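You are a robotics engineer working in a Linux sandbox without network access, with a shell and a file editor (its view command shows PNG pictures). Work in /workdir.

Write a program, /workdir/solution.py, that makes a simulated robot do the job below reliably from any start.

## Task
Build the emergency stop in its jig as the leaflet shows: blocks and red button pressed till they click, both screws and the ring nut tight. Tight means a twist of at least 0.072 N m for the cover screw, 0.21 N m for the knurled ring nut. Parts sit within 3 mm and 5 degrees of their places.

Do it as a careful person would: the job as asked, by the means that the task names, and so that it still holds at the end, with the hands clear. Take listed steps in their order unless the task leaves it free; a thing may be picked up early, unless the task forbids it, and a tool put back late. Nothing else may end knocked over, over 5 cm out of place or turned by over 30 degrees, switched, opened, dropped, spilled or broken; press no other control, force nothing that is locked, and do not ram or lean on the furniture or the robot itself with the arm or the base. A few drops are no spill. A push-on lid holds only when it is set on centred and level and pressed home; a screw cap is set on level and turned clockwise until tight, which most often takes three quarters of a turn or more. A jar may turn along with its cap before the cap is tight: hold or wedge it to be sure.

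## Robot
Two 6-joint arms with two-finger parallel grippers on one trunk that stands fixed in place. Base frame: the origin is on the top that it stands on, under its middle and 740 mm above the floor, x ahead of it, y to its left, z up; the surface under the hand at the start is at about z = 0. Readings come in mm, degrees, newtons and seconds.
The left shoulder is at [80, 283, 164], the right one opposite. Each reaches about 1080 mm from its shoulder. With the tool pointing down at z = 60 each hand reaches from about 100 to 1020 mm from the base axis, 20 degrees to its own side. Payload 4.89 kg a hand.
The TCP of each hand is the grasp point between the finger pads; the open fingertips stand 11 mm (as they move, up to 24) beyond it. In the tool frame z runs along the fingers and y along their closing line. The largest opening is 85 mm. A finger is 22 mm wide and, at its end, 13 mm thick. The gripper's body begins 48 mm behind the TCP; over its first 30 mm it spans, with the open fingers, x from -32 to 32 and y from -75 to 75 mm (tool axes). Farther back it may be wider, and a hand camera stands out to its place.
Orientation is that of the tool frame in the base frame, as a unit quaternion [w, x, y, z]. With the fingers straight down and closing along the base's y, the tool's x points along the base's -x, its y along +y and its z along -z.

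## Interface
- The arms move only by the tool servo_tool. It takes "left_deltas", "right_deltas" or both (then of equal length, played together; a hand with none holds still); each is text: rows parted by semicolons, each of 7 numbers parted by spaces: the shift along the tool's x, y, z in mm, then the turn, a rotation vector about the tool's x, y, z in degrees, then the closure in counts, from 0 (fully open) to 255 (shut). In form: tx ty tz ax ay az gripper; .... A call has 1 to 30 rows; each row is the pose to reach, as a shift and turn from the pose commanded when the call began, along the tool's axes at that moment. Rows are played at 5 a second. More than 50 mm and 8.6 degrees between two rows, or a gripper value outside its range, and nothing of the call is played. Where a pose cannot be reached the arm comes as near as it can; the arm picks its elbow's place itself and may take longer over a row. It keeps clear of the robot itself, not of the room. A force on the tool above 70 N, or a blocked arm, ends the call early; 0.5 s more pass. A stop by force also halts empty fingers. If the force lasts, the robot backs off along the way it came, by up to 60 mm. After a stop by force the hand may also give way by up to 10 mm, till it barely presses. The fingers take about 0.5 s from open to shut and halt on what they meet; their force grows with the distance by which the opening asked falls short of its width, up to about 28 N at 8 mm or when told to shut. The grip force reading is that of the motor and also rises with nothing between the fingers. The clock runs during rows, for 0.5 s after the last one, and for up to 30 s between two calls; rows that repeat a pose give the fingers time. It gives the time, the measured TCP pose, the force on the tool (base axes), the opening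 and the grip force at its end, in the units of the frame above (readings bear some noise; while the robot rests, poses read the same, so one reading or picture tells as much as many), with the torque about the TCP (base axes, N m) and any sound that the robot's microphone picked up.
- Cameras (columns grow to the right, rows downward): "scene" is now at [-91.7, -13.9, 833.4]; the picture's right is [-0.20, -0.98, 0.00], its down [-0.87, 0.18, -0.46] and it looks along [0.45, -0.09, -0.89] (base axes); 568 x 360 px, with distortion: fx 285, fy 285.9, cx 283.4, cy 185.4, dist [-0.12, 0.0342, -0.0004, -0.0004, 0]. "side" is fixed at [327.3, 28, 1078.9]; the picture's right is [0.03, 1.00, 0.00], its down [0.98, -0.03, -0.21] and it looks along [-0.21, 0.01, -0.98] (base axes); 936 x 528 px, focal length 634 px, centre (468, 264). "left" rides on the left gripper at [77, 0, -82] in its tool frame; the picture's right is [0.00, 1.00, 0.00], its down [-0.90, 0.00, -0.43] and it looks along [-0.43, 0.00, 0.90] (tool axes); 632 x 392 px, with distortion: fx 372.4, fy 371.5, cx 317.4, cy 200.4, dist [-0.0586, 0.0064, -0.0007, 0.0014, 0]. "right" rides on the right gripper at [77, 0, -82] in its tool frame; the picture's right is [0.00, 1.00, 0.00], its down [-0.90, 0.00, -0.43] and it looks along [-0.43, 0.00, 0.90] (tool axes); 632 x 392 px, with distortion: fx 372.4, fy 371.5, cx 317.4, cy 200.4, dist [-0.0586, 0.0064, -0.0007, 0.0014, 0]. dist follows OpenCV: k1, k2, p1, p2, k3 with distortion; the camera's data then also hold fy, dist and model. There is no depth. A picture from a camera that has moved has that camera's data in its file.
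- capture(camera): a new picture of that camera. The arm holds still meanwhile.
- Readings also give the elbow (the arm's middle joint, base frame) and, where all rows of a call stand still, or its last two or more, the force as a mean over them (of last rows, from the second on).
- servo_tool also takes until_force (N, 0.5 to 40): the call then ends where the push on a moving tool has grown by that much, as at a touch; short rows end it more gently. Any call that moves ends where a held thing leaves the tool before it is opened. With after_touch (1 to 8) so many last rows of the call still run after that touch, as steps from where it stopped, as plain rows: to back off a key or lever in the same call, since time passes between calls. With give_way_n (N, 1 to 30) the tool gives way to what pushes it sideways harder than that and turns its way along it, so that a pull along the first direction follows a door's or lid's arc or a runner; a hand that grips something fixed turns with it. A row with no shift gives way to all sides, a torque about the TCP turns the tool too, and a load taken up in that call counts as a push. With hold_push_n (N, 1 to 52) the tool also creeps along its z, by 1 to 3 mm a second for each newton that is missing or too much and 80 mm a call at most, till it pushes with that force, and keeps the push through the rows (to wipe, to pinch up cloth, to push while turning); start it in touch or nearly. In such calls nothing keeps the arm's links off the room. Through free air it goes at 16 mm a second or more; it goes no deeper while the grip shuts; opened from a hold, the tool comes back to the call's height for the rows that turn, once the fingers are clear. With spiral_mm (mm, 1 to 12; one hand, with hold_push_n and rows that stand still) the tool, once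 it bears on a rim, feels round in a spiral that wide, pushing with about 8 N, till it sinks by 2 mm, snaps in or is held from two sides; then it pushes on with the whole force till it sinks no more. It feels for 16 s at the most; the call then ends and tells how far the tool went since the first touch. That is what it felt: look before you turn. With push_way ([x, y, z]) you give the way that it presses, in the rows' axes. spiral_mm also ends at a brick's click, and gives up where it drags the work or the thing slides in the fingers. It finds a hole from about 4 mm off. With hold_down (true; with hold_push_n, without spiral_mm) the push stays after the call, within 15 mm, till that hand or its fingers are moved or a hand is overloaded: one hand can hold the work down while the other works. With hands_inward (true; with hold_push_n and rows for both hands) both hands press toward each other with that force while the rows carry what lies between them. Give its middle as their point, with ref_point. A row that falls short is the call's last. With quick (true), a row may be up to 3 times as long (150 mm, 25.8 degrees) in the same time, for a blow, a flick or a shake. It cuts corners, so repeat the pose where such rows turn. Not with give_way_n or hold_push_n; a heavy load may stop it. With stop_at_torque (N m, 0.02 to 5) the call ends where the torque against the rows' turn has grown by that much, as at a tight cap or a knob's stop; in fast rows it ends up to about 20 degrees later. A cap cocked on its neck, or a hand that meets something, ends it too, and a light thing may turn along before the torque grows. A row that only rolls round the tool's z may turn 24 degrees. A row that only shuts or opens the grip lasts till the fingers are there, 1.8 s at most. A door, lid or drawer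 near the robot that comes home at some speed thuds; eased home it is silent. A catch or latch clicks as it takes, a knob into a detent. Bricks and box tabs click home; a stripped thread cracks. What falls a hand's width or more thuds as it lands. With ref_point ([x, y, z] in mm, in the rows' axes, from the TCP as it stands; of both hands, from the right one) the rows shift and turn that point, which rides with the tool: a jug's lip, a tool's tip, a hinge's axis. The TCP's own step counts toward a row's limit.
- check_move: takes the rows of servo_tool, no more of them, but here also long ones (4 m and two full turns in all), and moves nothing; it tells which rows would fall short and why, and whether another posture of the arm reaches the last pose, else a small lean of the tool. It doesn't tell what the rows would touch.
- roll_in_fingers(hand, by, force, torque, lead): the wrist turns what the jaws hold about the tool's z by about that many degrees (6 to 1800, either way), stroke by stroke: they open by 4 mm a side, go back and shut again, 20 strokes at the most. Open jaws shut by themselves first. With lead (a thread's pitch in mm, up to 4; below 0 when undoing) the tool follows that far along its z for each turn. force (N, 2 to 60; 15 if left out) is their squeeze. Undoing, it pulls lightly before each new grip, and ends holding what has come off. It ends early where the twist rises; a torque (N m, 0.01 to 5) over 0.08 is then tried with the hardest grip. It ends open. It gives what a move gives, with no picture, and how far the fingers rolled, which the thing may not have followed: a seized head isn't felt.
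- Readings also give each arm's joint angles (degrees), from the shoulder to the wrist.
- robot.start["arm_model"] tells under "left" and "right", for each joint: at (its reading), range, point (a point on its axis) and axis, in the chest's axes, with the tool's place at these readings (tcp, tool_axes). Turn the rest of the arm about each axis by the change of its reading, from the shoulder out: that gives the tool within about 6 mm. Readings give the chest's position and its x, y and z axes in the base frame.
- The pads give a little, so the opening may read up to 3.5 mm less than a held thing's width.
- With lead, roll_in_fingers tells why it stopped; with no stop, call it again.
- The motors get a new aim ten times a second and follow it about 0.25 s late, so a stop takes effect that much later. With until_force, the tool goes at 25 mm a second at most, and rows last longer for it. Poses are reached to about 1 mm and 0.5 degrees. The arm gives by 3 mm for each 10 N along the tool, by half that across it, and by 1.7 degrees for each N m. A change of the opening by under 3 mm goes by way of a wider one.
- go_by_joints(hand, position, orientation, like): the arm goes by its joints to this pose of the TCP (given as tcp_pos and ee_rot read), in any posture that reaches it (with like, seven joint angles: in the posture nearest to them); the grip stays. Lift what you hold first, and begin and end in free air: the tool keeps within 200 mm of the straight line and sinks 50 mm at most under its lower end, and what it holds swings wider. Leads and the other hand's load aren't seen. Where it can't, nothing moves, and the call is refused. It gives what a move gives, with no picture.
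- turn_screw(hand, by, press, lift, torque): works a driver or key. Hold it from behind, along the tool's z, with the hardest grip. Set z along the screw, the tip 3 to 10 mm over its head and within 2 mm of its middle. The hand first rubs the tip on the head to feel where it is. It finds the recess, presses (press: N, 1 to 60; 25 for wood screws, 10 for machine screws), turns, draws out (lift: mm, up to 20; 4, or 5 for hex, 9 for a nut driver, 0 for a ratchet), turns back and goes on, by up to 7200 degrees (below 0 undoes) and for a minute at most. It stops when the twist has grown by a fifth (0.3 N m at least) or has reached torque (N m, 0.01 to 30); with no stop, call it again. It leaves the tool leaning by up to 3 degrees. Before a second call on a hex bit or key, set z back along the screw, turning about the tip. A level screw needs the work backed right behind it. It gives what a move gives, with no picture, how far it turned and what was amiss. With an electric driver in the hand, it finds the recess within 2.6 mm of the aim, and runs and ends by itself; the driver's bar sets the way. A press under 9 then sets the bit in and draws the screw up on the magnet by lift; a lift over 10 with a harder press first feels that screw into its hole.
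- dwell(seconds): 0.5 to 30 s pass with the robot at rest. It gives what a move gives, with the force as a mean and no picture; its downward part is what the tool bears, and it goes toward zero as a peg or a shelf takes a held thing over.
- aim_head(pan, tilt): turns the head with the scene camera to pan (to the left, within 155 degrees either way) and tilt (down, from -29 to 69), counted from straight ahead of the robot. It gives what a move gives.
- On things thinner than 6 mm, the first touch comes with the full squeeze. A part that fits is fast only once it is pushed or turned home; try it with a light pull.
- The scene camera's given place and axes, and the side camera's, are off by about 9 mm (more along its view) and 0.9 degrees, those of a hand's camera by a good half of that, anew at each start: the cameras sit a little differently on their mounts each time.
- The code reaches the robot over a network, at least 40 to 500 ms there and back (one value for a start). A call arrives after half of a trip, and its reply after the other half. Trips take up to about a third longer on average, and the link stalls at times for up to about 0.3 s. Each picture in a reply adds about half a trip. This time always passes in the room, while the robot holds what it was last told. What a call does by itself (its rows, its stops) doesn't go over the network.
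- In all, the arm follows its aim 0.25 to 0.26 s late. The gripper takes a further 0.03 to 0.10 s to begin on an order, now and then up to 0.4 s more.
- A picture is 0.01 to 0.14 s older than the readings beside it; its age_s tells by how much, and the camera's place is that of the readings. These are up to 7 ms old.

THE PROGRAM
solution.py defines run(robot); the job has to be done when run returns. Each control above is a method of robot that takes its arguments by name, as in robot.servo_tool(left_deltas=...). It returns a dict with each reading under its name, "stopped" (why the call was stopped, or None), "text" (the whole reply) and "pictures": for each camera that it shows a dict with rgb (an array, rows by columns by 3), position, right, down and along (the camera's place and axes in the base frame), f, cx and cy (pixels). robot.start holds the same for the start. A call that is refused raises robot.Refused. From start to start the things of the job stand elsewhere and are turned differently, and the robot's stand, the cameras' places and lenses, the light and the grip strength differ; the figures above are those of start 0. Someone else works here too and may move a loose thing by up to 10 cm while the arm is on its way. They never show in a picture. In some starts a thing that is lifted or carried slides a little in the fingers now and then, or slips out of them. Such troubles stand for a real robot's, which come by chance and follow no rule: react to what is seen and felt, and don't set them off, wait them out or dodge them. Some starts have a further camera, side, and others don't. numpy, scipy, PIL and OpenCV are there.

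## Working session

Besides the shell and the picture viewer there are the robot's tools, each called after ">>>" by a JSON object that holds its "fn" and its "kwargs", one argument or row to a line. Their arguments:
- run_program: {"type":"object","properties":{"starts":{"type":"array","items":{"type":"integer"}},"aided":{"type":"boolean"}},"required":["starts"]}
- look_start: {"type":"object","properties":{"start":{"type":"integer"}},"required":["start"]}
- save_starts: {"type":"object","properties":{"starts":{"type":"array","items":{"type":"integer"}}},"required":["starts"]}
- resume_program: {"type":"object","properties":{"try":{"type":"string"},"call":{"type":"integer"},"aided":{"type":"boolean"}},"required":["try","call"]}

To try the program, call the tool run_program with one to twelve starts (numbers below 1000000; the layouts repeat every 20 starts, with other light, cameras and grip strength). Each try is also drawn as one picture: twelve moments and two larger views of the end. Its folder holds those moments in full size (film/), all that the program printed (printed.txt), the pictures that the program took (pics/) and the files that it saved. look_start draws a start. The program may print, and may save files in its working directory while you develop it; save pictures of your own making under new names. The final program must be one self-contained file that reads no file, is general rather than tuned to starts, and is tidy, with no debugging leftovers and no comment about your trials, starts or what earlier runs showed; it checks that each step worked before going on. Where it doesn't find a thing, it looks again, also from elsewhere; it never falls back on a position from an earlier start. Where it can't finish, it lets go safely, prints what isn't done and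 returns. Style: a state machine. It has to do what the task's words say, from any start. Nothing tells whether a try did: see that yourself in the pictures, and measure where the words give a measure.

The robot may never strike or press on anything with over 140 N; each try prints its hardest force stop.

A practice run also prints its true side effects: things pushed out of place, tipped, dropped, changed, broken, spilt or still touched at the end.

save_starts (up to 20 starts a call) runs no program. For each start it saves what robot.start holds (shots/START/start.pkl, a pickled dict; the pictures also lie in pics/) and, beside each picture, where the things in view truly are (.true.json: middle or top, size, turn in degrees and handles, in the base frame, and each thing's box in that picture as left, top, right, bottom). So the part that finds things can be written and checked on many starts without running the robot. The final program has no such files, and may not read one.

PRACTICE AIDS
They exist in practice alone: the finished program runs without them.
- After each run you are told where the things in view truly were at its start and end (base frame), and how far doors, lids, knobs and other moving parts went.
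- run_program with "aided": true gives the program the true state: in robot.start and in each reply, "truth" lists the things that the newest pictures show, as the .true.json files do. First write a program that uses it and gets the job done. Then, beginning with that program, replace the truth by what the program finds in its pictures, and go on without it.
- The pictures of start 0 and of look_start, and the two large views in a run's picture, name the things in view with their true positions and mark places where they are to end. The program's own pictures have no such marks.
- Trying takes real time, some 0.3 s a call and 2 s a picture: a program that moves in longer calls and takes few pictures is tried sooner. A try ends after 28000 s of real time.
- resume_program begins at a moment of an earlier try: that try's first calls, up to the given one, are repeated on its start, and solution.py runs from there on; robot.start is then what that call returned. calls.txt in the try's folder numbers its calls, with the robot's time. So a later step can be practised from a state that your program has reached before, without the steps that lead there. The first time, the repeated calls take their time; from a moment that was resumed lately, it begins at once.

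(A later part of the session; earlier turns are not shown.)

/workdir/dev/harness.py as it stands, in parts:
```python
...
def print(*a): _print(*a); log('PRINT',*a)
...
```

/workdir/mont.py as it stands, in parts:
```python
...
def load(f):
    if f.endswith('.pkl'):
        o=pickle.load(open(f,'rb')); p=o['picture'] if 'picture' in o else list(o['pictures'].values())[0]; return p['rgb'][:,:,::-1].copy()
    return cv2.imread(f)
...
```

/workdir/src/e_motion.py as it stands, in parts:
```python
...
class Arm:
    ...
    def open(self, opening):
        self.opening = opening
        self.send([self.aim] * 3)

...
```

>>> {"fn": "run_program", "kwargs": {
  "starts": [253,260,261,262,263,264,265,266,267,268,269,270]
}}

```text
start 253: the program ran to its end; ended at 1102 s after 444 calls; force stops 0; side effects: none; picture: runs/056_start253/film.png
truly, at the start (base frame, mm): switch cover middle [291.0, 141.0, 25.0], turned 133.0 degrees; legend ring middle [158.0, -165.0, 44.0], turned -90.0 degrees; contact block middle [218.0, -35.0, 21.0], turned 118.0 degrees; contact block middle [64.0, 241.0, 21.0], turned -150.0 degrees; terminal block middle [46.0, 185.0, 20.0], turned 37.0 degrees; cover screw middle [90.0, -150.0, 27.0], turned 90.0 degrees; knurled ring nut middle [153.0, -226.0, 36.0], turned 95.0 degrees; mushroom button middle [95.0, -245.0, 38.0], turned 90.0 degrees; leaflet middle [523.0, 16.0, 133.0], turned -85.0 degrees
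truly, at the end (base frame, mm): switch cover middle [130.0, 50.0, 55.0], turned -89.0 degrees; legend ring middle [129.0, 49.0, 66.0], turned -90.0 degrees; contact block middle [130.0, 41.0, 31.0], turned 91.0 degrees; contact block middle [130.0, 59.0, 31.0], turned 90.0 degrees; terminal block middle [130.0, 19.0, 30.0], turned 90.0 degrees; cover screw middle [130.0, 1.0, 46.0], turned 106.0 degrees; cover screw middle [130.0, 99.0, 46.0], turned 108.0 degrees; knurled ring nut middle [130.0, 50.0, 73.0], turned 101.0 degrees; mushroom button middle [130.0, 50.0, 85.0], turned 90.0 degrees; switch case middle [130.0, 48.0, 20.0], turned -90.0 degrees; cross screwdriver middle [280.0, -125.0, 13.0], turned -79.0 degrees; leaflet middle [523.0, 16.0, 133.0], turned -85.0 degrees
The emergency stop is built.

start 260: the program ran to its end; ended at 1220 s after 438 calls; force stops 0; side effects: none; picture: runs/056_start260/film.png
truly, at the start (base frame, mm): switch cover middle [317.0, 147.0, 25.0], turned 95.0 degrees; legend ring middle [158.0, -165.0, 44.0], turned -90.0 degrees; contact block middle [142.0, 218.0, 21.0], turned 6.0 degrees; contact block middle [210.0, -35.0, 21.0], turned 177.0 degrees; knurled ring nut middle [147.0, -228.0, 36.0], turned 93.0 degrees; mushroom button middle [95.0, -245.0, 38.0], turned 90.0 degrees; leaflet middle [506.0, 51.0, 133.0], turned -87.0 degrees; cross screwdriver middle [295.0, -153.0, 15.0], turned -75.0 degrees; switch case middle [130.0, 49.0, 20.0], turned -90.0 degrees
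truly, at the end (base frame, mm): switch cover middle [130.0, 50.0, 55.0], turned -89.0 degrees; legend ring middle [131.0, 49.0, 66.0], turned -90.0 degrees; contact block middle [130.0, 41.0, 31.0], turned -89.0 degrees; contact block middle [130.0, 59.0, 31.0], turned 91.0 degrees; cover screw middle [130.0, 99.0, 46.0], turned 114.0 degrees; cover screw middle [130.0, 1.0, 46.0], turned 112.0 degrees; knurled ring nut middle [130.0, 50.0, 73.0], turned -12.0 degrees; mushroom button middle [130.0, 50.0, 85.0], turned 90.0 degrees; switch case middle [130.0, 48.0, 20.0], turned -90.0 degrees; cross screwdriver middle [297.0, -154.0, 13.0], turned -72.0 degrees; leaflet middle [506.0, 51.0, 133.0], turned -87.0 degrees
The emergency stop is built.

start 261: the program ran to its end; ended at 1263 s after 524 calls; force stops 0; side effects: none; picture: runs/056_start261/film.png
truly, at the start (base frame, mm): switch cover middle [160.0, 231.0, 25.0], turned 14.0 degrees; legend ring middle [158.0, -165.0, 44.0], turned -90.0 degrees; contact block middle [273.0, 197.0, 21.0], turned -135.0 degrees; contact block middle [302.0, 373.0, 21.0], turned -1.0 degrees; terminal block middle [28.0, 253.0, 20.0], turned 35.0 degrees; knurled ring nut middle [158.0, -239.0, 36.0], turned 87.0 degrees; mushroom button middle [95.0, -245.0, 38.0], turned 90.0 degrees; leaflet middle [475.0, 84.0, 133.0], turned -72.0 degrees
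truly, at the end (base frame, mm): switch cover middle [130.0, 50.0, 55.0], turned -90.0 degrees; legend ring middle [131.0, 50.0, 66.0], turned -91.0 degrees; contact block middle [130.0, 59.0, 31.0], turned 91.0 degrees; contact block middle [130.0, 41.0, 31.0], turned -90.0 degrees; terminal block middle [130.0, 19.0, 30.0], turned -90.0 degrees; cover screw middle [130.0, 1.0, 46.0], turned 105.0 degrees; cover screw middle [130.0, 99.0, 46.0], turned 123.0 degrees; knurled ring nut middle [130.0, 50.0, 73.0], turned 102.0 degrees; mushroom button middle [130.0, 50.0, 85.0], turned 90.0 degrees; switch case middle [130.0, 49.0, 20.0], turned -90.0 degrees; cross screwdriver middle [262.0, -183.0, 12.0], turned -85.0 degrees; leaflet middle [475.0, 84.0, 133.0], turned -72.0 degrees
The emergency stop is built.

start 262: the program ran to its end; ended at 1210 s after 462 calls; force stops 0; side effects: none; picture: runs/056_start262/film.png
truly, at the start (base frame, mm): switch cover middle [32.0, -181.0, 25.0], turned 91.0 degrees; legend ring middle [142.0, 165.0, 44.0], turned 90.0 degrees; contact block middle [287.0, -156.0, 21.0], turned 77.0 degrees; contact block middle [-49.0, -133.0, 21.0], turned 75.0 degrees; terminal block middle [265.0, -93.0, 20.0], turned -158.0 degrees; knurled ring nut middle [141.0, 256.0, 36.0], turned -96.0 degrees; mushroom button middle [205.0, 245.0, 38.0], turned -90.0 degrees
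truly, at the end (base frame, mm): switch cover middle [170.0, -50.0, 55.0], turned 90.0 degrees; legend ring middle [170.0, -50.0, 66.0], turned 90.0 degrees; contact block middle [170.0, -41.0, 31.0], turned -90.0 degrees; contact block middle [170.0, -59.0, 31.0], turned -90.0 degrees; terminal block middle [170.0, -19.0, 30.0], turned -90.0 degrees; cover screw middle [170.0, -1.0, 46.0], turned 109.0 degrees; cover screw middle [170.0, -99.0, 46.0], turned 109.0 degrees; knurled ring nut middle [170.0, -50.0, 73.0], turned 93.0 degrees; mushroom button middle [170.0, -50.0, 85.0], turned -89.0 degrees; switch case middle [170.0, -49.0, 20.0], turned 90.0 degrees; cross screwdriver middle [60.0, 198.0, 12.0], turned 75.0 degrees; leaflet middle [-196.0, -12.0, 133.0], turned 90.0 degrees
The emergency stop is built.

start 263: the program ran to its end; ended at 1164 s after 452 calls; force stops 0; side effects: none; picture: runs/056_start263/film.png
truly, at the start (base frame, mm): switch cover middle [179.0, 265.0, 25.0], turned -65.0 degrees; legend ring middle [158.0, -165.0, 44.0], turned -90.0 degrees; contact block middle [16.0, 130.0, 21.0], turned -22.0 degrees; contact block middle [265.0, 68.0, 21.0], turned 130.0 degrees; terminal block middle [82.0, 302.0, 20.0], turned -158.0 degrees; knurled ring nut middle [161.0, -239.0, 36.0], turned 93.0 degrees; mushroom button middle [95.0, -245.0, 38.0], turned 90.0 degrees; leaflet middle [519.0, 36.0, 133.0], turned -95.0 degrees; switch case middle [130.0, 49.0, 20.0], turned -90.0 degrees; cross screwdriver middle [256.0, -220.0, 15.0], turned -103.0 degrees
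truly, at the end (base frame, mm): switch cover middle [130.0, 50.0, 55.0], turned -90.0 degrees; legend ring middle [130.0, 50.0, 66.0], turned -90.0 degrees; contact block middle [130.0, 59.0, 31.0], turned -90.0 degrees; contact block middle [130.0, 41.0, 31.0], turned -89.0 degrees; terminal block middle [130.0, 19.0, 30.0], turned -89.0 degrees; cover screw middle [130.0, 1.0, 46.0], turned 111.0 degrees; cover screw middle [130.0, 99.0, 46.0], turned 112.0 degrees; knurled ring nut middle [130.0, 50.0, 73.0], turned -100.0 degrees; mushroom button middle [130.0, 50.0, 85.0], turned 90.0 degrees; switch case middle [130.0, 49.0, 20.0], turned -90.0 degrees; cross screwdriver middle [255.0, -219.0, 13.0], turned -101.0 degrees; leaflet middle [519.0, 36.0, 133.0], turned -95.0 degrees
The emergency stop is built.

start 264: the program ran to its end; ended at 1293 s after 468 calls; force stops 0; side effects: none; picture: runs/056_start264/film.png
truly, at the start (base frame, mm): switch cover middle [269.0, 18.0, 25.0], turned 21.0 degrees; legend ring middle [158.0, -165.0, 44.0], turned -90.0 degrees; contact block middle [64.0, 176.0, 21.0], turned -165.0 degrees; contact block middle [306.0, 101.0, 21.0], turned 50.0 degrees; terminal block middle [316.0, 196.0, 20.0], turned 166.0 degrees; knurled ring nut middle [158.0, -245.0, 36.0], turned 90.0 degrees; mushroom button middle [95.0, -245.0, 38.0], turned 90.0 degrees; leaflet middle [507.0, 145.0, 133.0], turned -100.0 degrees; cross screwdriver middle [290.0, -151.0, 15.0], turned -95.0 degrees
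truly, at the end (base frame, mm): switch cover middle [130.0, 50.0, 55.0], turned -90.0 degrees; legend ring middle [130.0, 50.0, 66.0], turned -90.0 degrees; contact block middle [130.0, 59.0, 31.0], turned -90.0 degrees; contact block middle [130.0, 41.0, 31.0], turned -90.0 degrees; terminal block middle [130.0, 19.0, 30.0], turned 90.0 degrees; cover screw middle [130.0, 1.0, 46.0], turned 47.0 degrees; cover screw middle [130.0, 99.0, 46.0], turned 110.0 degrees; knurled ring nut middle [130.0, 50.0, 73.0], turned -99.0 degrees; mushroom button middle [130.0, 50.0, 85.0], turned 91.0 degrees; switch case middle [130.0, 49.0, 20.0], turned -90.0 degrees; cross screwdriver middle [291.0, -149.0, 13.0], turned -92.0 degrees; leaflet middle [507.0, 145.0, 133.0], turned -100.0 degrees
The emergency stop is built.

start 265: the program ran to its end; ended at 1578 s after 561 calls; force stops 0; side effects: none; picture: runs/056_start265/film.png
truly, at the start (base frame, mm): switch cover middle [262.0, -1.0, 25.0], turned -163.0 degrees; legend ring middle [158.0, -165.0, 44.0], turned -90.0 degrees; contact block middle [211.0, 183.0, 21.0], turned 140.0 degrees; contact block middle [237.0, 118.0, 21.0], turned -125.0 degrees; knurled ring nut middle [161.0, -240.0, 36.0], turned 100.0 degrees; mushroom button middle [95.0, -245.0, 38.0], turned 90.0 degrees; leaflet middle [509.0, 141.0, 133.0], turned -88.0 degrees; cross screwdriver middle [365.0, -138.0, 15.0], turned -85.0 degrees
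truly, at the end (base frame, mm): switch cover middle [130.0, 51.0, 55.0], turned -90.0 degrees; legend ring middle [130.0, 51.0, 66.0], turned 90.0 degrees; contact block middle [130.0, 41.0, 31.0], turned -89.0 degrees; contact block middle [130.0, 59.0, 31.0], turned 90.0 degrees; cover screw middle [130.0, 1.0, 46.0], turned 105.0 degrees; cover screw middle [130.0, 99.0, 46.0], turned 164.0 degrees; knurled ring nut middle [130.0, 51.0, 73.0], turned 2.0 degrees; mushroom button middle [130.0, 51.0, 85.0], turned 90.0 degrees; switch case middle [130.0, 49.0, 20.0], turned -90.0 degrees; cross screwdriver middle [365.0, -137.0, 13.0], turned -83.0 degrees; leaflet middle [509.0, 141.0, 133.0], turned -88.0 degrees
Trouble with the cover: the cover has left the right hand
Trouble with the cover: the cover could not be passed from hand to hand
Trouble with setting in the second screw: the second screw has left the left hand
The emergency stop is built.

start 266: the program ran to its end; ended at 1345 s after 520 calls; force stops 0; side effects: none; picture: runs/056_start266/film.png
truly, at the start (base frame, mm): switch cover middle [268.0, 245.0, 25.0], turned 172.0 degrees; legend ring middle [158.0, -165.0, 44.0], turned -90.0 degrees; contact block middle [226.0, 78.0, 21.0], turned -53.0 degrees; contact block middle [278.0, 158.0, 21.0], turned 64.0 degrees; terminal block middle [302.0, -1.0, 20.0], turned -77.0 degrees; knurled ring nut middle [157.0, -239.0, 36.0], turned 103.0 degrees; mushroom button middle [95.0, -245.0, 38.0], turned 90.0 degrees; leaflet middle [514.0, 145.0, 133.0], turned -77.0 degrees; cross screwdriver middle [253.0, -224.0, 15.0], turned -110.0 degrees
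truly, at the end (base frame, mm): switch cover middle [130.0, 49.0, 55.0], turned 90.0 degrees; legend ring middle [130.0, 51.0, 66.0], turned 89.0 degrees; contact block middle [130.0, 59.0, 31.0], turned -89.0 degrees; contact block middle [130.0, 41.0, 31.0], turned -89.0 degrees; terminal block middle [130.0, 19.0, 30.0], turned -90.0 degrees; cover screw middle [130.0, 1.0, 46.0], turned 102.0 degrees; cover screw middle [130.0, 99.0, 46.0], turned 100.0 degrees; knurled ring nut middle [130.0, 49.0, 73.0], turned -122.0 degrees; mushroom button middle [130.0, 49.0, 85.0], turned 90.0 degrees; switch case middle [130.0, 48.0, 20.0], turned -90.0 degrees; cross screwdriver middle [250.0, -223.0, 10.0], turned -114.0 degrees; leaflet middle [514.0, 145.0, 133.0], turned -77.0 degrees
Trouble with putting the screwdriver back: the screwdriver has left the left hand
The emergency stop is built.

start 267: the program ran to its end; ended at 1287 s after 437 calls; force stops 0; side effects: none; picture: runs/056_start267/film.png
truly, at the start (base frame, mm): switch cover middle [234.0, 230.0, 25.0], turned -103.0 degrees; legend ring middle [158.0, -165.0, 44.0], turned -90.0 degrees; contact block middle [39.0, 174.0, 21.0], turned 145.0 degrees; contact block middle [69.0, 263.0, 21.0], turned -167.0 degrees; terminal block middle [13.0, 284.0, 20.0], turned -68.0 degrees; knurled ring nut middle [159.0, -248.0, 36.0], turned 101.0 degrees; mushroom button middle [95.0, -245.0, 38.0], turned 90.0 degrees; leaflet middle [457.0, -54.0, 133.0], turned -83.0 degrees; cross screwdriver middle [274.0, -215.0, 15.0], turned -76.0 degrees; switch case middle [130.0, 49.0, 20.0], turned -90.0 degrees
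truly, at the end (base frame, mm): switch cover middle [130.0, 49.0, 55.0], turned 90.0 degrees; legend ring middle [131.0, 50.0, 66.0], turned -90.0 degrees; contact block middle [130.0, 59.0, 31.0], turned 91.0 degrees; contact block middle [130.0, 41.0, 31.0], turned -90.0 degrees; terminal block middle [130.0, 19.0, 30.0], turned 90.0 degrees; cover screw middle [130.0, 1.0, 46.0], turned 106.0 degrees; cover screw middle [130.0, 99.0, 46.0], turned 108.0 degrees; knurled ring nut middle [130.0, 49.0, 73.0], turned -30.0 degrees; mushroom button middle [130.0, 49.0, 85.0], turned 91.0 degrees; switch case middle [130.0, 48.0, 20.0], turned -90.0 degrees; cross screwdriver middle [275.0, -214.0, 13.0], turned -73.0 degrees; leaflet middle [457.0, -54.0, 133.0], turned -83.0 degrees
The emergency stop is built.

start 268: the program ran to its end; ended at 1228 s after 442 calls; force stops 0; side effects: none; picture: runs/056_start268/film.png
truly, at the start (base frame, mm): switch cover middle [85.0, -219.0, 25.0], turned 134.0 degrees; legend ring middle [142.0, 165.0, 44.0], turned 90.0 degrees; contact block middle [192.0, -266.0, 21.0], turned -154.0 degrees; contact block middle [253.0, -245.0, 21.0], turned -23.0 degrees; terminal block middle [268.0, -116.0, 20.0], turned 136.0 degrees; cover screw middle [210.0, 150.0, 27.0], turned -90.0 degrees; cover screw middle [210.0, 190.0, 27.0], turned -90.0 degrees; knurled ring nut middle [152.0, 226.0, 36.0], turned -90.0 degrees; mushroom button middle [205.0, 245.0, 38.0], turned -90.0 degrees
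truly, at the end (base frame, mm): switch cover middle [170.0, -50.0, 55.0], turned 91.0 degrees; legend ring middle [170.0, -51.0, 66.0], turned 90.0 degrees; contact block middle [170.0, -41.0, 31.0], turned -89.0 degrees; contact block middle [170.0, -59.0, 31.0], turned 90.0 degrees; terminal block middle [170.0, -19.0, 30.0], turned -90.0 degrees; cover screw middle [170.0, -99.0, 46.0], turned 108.0 degrees; cover screw middle [170.0, -1.0, 46.0], turned 101.0 degrees; knurled ring nut middle [170.0, -50.0, 73.0], turned 42.0 degrees; mushroom button middle [170.0, -50.0, 85.0], turned -90.0 degrees; switch case middle [170.0, -49.0, 20.0], turned 90.0 degrees; cross screwdriver middle [43.0, 230.0, 12.0], turned 73.0 degrees; leaflet middle [-177.0, -96.0, 133.0], turned 90.0 degrees
The emergency stop is built.

start 269: the program ran to its end; ended at 1509 s after 779 calls; force stops 0; side effects: none; picture: runs/056_start269/film.png
truly, at the start (base frame, mm): switch cover middle [253.0, 81.0, 25.0], turned -176.0 degrees; legend ring middle [158.0, -165.0, 44.0], turned -90.0 degrees; contact block middle [170.0, -72.0, 21.0], turned 49.0 degrees; contact block middle [210.0, 144.0, 21.0], turned -85.0 degrees; terminal block middle [132.0, 257.0, 20.0], turned 60.0 degrees; knurled ring nut middle [148.0, -249.0, 36.0], turned 96.0 degrees; mushroom button middle [95.0, -245.0, 38.0], turned 90.0 degrees; leaflet middle [517.0, 28.0, 133.0], turned -77.0 degrees; cross screwdriver middle [290.0, -219.0, 15.0], turned -64.0 degrees
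truly, at the end (base frame, mm): switch cover middle [129.0, 50.0, 55.0], turned -90.0 degrees; legend ring middle [129.0, 50.0, 66.0], turned -92.0 degrees; contact block middle [130.0, 59.0, 31.0], turned 90.0 degrees; contact block middle [130.0, 41.0, 31.0], turned 90.0 degrees; terminal block middle [130.0, 19.0, 30.0], turned -90.0 degrees; cover screw middle [130.0, 1.0, 46.0], turned 108.0 degrees; cover screw middle [130.0, 99.0, 46.0], turned 101.0 degrees; knurled ring nut middle [129.0, 50.0, 73.0], turned 85.0 degrees; mushroom button middle [129.0, 50.0, 85.0], turned 90.0 degrees; switch case middle [130.0, 48.0, 20.0], turned -90.0 degrees; cross screwdriver middle [292.0, -222.0, 15.0], turned -65.0 degrees; leaflet middle [517.0, 28.0, 133.0], turned -77.0 degrees
The emergency stop is built.

start 270: the program ran to its end; ended at 1486 s after 668 calls; force stops 0; side effects: none; picture: runs/056_start270/film.png
truly, at the start (base frame, mm): switch cover middle [290.0, 55.0, 25.0], turned -61.0 degrees; legend ring middle [158.0, -165.0, 44.0], turned -90.0 degrees; contact block middle [217.0, 163.0, 21.0], turned -89.0 degrees; contact block middle [248.0, 226.0, 21.0], turned 6.0 degrees; terminal block middle [110.0, 195.0, 20.0], turned -63.0 degrees; cover screw middle [90.0, -190.0, 27.0], turned 90.0 degrees; knurled ring nut middle [155.0, -231.0, 36.0], turned 117.0 degrees; mushroom button middle [95.0, -245.0, 38.0], turned 90.0 degrees; leaflet middle [516.0, -10.0, 133.0], turned -99.0 degrees; cross screwdriver middle [322.0, -133.0, 15.0], turned -76.0 degrees
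truly, at the end (base frame, mm): switch cover middle [130.0, 50.0, 55.0], turned 90.0 degrees; legend ring middle [130.0, 50.0, 66.0], turned -91.0 degrees; contact block middle [130.0, 59.0, 31.0], turned 90.0 degrees; contact block middle [130.0, 41.0, 31.0], turned -90.0 degrees; terminal block middle [130.0, 19.0, 30.0], turned 90.0 degrees; cover screw middle [130.0, 1.0, 46.0], turned 110.0 degrees; cover screw middle [130.0, 99.0, 46.0], turned 97.0 degrees; knurled ring nut middle [130.0, 50.0, 73.0], turned 101.0 degrees; mushroom button middle [130.0, 50.0, 85.0], turned 91.0 degrees; switch case middle [130.0, 49.0, 20.0], turned -90.0 degrees; cross screwdriver middle [325.0, -131.0, 13.0], turned -73.0 degrees; leaflet middle [516.0, -10.0, 133.0], turned -99.0 degrees
Trouble with the cover: the cover has left the right hand
The emergency stop is built.
```

```bash
cd /workdir; cmp solution.py keep/solution_056.py && cmp solution.py runs/056_start270/solution.py && echo same; for s in 260 264 265; do echo == $s; cat runs/056_start$s/printed.txt; grep -n "turn_screw" runs/056_start$s/calls.txt | tr '\n' ';'; echo; done; grep -n "def tighten" -A42 src/i_*.py | cut -d- -f3- | head -90
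```

```text
same
== 260
The emergency stop is built.

== 264
The emergency stop is built.

== 265
Trouble with the cover: the cover has left the right hand
Trouble with the cover: the cover could not be passed from hand to hand
Trouble with setting in the second screw: the second screw has left the left hand
The emergency stop is built.

74:    def tighten(self, head):












90 * UP)])





28), 3, 1.5):
 point[2] - 1











arm.aim.R[2])}

 4)

 start.angle_to(arm.aim)), 2)
 start.p)[:2]) > 8:


a * UP) for a in steps], **pressing, **options)

 idle
```

View /workdir/runs/056_start265/film.png

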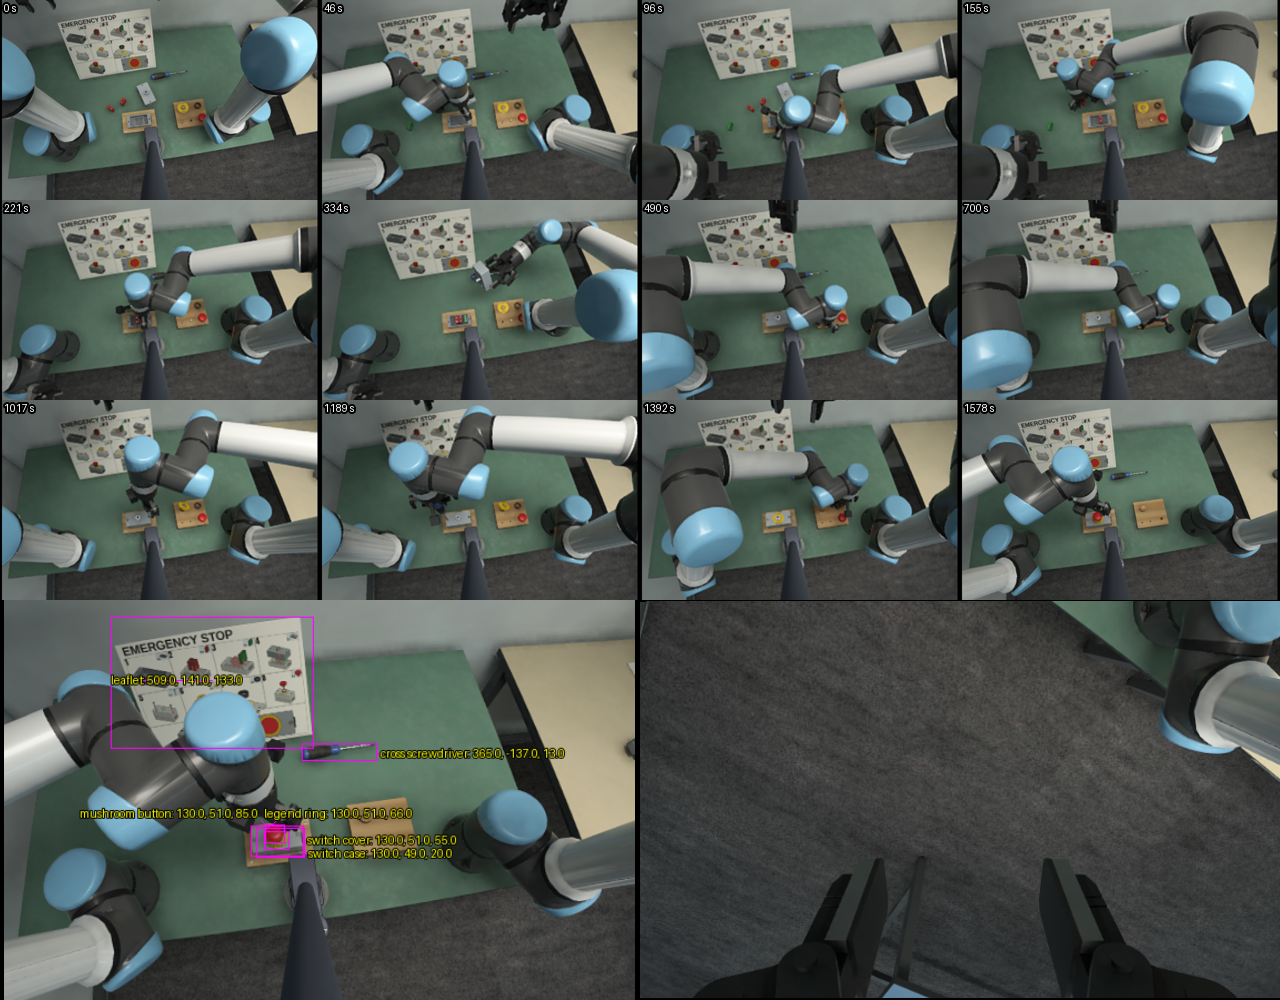

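View /workdir/runs/056_start260/film.png

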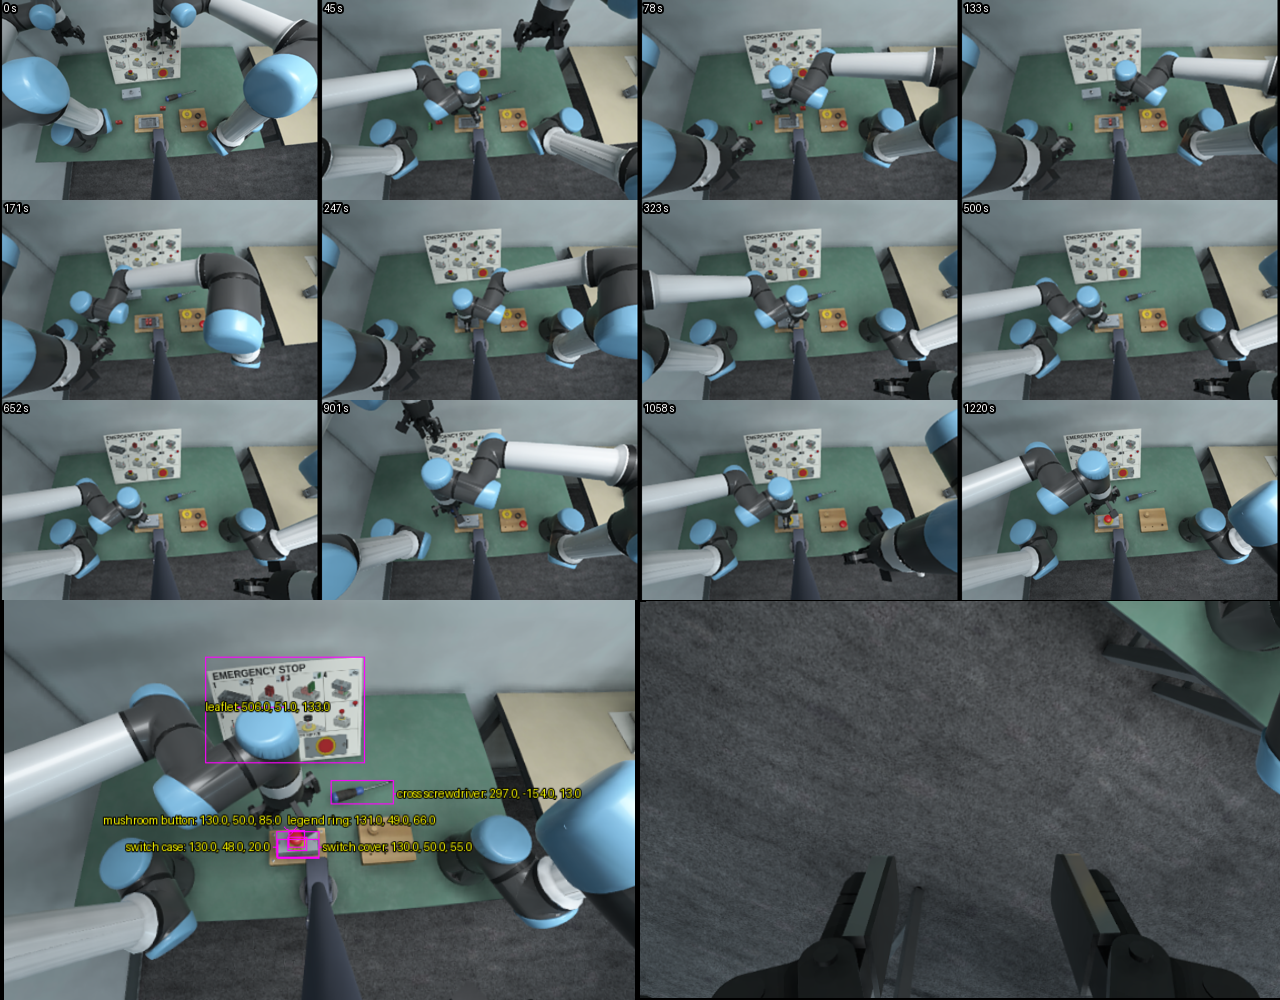

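```bash
cd /workdir; export OMP_NUM_THREADS=1; grep -n "def tighten" -A46 src/i_*.py | sed 's/^[0-9]*[-:]//' | head -60; cat > /tmp/p.py <<'E'
import glob,json,os,re,cv2,numpy as np
ims=[]
for s,lo,hi in ((260,171,300),(265,200,300)):
    d=f'runs/056_start{s}'
    T={int(l.split()[0]):float(l.split()[1]) for l in open(d+'/calls.txt') if l[0].isdigit()}
    c=[]
    for f in sorted(glob.glob(d+'/pics/*.png')):
        n=int(os.path.basename(f).split('_')[0]); t=T.get(n,0)
        if not lo<t<hi: continue
        j=json.load(open(f[:-4]+'.json')); v=np.array([130,50,30])-j['position']
        z=v@j['along']; u=j['cx']+j['f']*(v@j['right'])/z; w=j['cy']+j['f']*(v@j['down'])/z
        if 0<z<330 and 100<u<530 and 40<w<330: c.append((t,f))
    print(s,c)
    c=(c+c[-1:]*3)[:max(3,len(c))][-3:]
    for t,f in c:
        im=cv2.imread(f); cv2.putText(im,f'{s} {t}s',(5,20),0,0.6,(0,255,255),2); ims.append(im)
cv2.imwrite('v/a.png',np.vstack([np.hstack(ims[:3]),np.hstack(ims[3:6])]))
E
python3 /tmp/p.py
```

```text
    def tighten(self, head):
        """Turns a screw (head: the top of its head, in the case's frame) till it is tight."""
        arm, case = self.hold(), self.hands.case

        def tool_at(point, yaw):
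            """The pose with the tip at the point and the TCP right above it."""
            tip = arm.load.pose.p
            return pointing_down(point + norm(tip) * UP, yaw) @ Pose(0 * UP, turn(swing(tip, UP)))

        options = turning_poses(arm, case.pose.apply(head) + FROM_BEHIND.p, tool_spheres(HANDLE))
        if not options:
            raise Failed("the driver cannot be brought over the screw")
        yaw = options[0][0].yaw + 180
        arm.travel(tool_at(case.pose.apply(head) + 26 * UP, yaw + 50), [options[0][0].turned(-90 * UP)])
        idle = self.effort(arm)
        for offset in scatter(STROKES, 0.4):
            point = self.hands.line_up(arm).apply(head) + offset
            self.keep_length(arm)
            arm.touch(tool_at(point + 16 * UP, yaw + 50))
            if arm.touch(arm.aim.raised(-28), 3, 1.5):
                self.length = arm.pose.p[2] - point[2] - 1
                self.keep_length(arm)
                tight = self.turn(arm, idle[0])
                self.draw_out(arm, idle[1])
                if tight:
                    return
            arm.line(arm.aim.raised(14))
            arm.line(tool_at(point + 22 * UP, yaw + 50))
        raise Failed("the driver gets no hold in the screw")

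    def turn(self, arm, idle):
        """With the tip on the head: presses and turns clockwise; tells whether the twist has got there."""
        pressing = {"hold_push_n": 9, "push_way": list(-arm.aim.R[2])}
        start, slack = arm.aim, True
        stroke = min(138.0, arm.skeleton([start]).roll[0] + ROLL_LIMIT - 4)
        for _ in range(25):
            steps = np.arange(2.0, min(61 if slack else 5, stroke - start.angle_to(arm.aim)), 2)
            if not len(steps) or norm((arm.aim.p - start.p)[:2]) > 8:
                break
            options = {"stop_at_torque": 0.07} if slack else {}
            slack &= not arm.send([arm.aim.turned(-a * UP) for a in steps], **pressing, **options)
            stuck = "out of reach" in self.rig.readings["text"]
            twist = self.effort(arm)[0] - idle
            slack &= twist < 0.05
            if twist > SCREW_TWIST or stuck:
                return twist > SCREW_TWIST
        return False
260 [(178.3, 'runs/056_start260/pics/078_right.png'), (190.7, 'runs/056_start260/pics/086_right.png'), (209.2, 'runs/056_start260/pics/098_right.png'), (243.6, 'runs/056_start260/pics/113_right.png')]
265 [(200.9, 'runs/056_start265/pics/083_right.png'), (230.5, 'runs/056_start265/pics/098_right.png'), (259.6, 'runs/056_start265/pics/109_right.png'), (274.0, 'runs/056_start265/pics/117_right.png')]
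```

View /workdir/v/a.png

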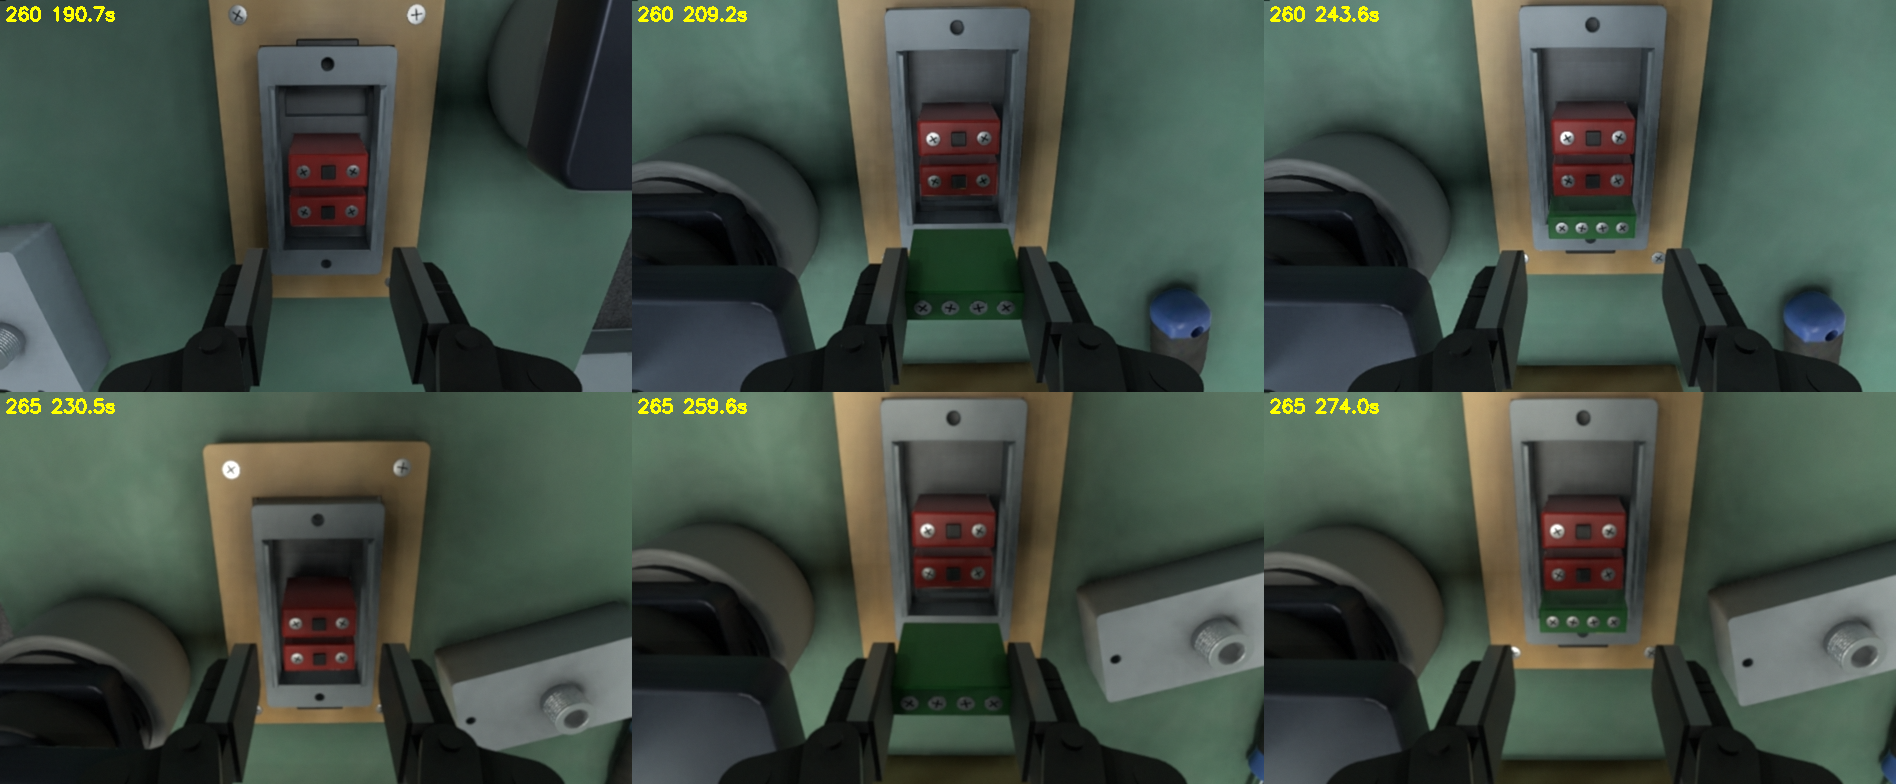

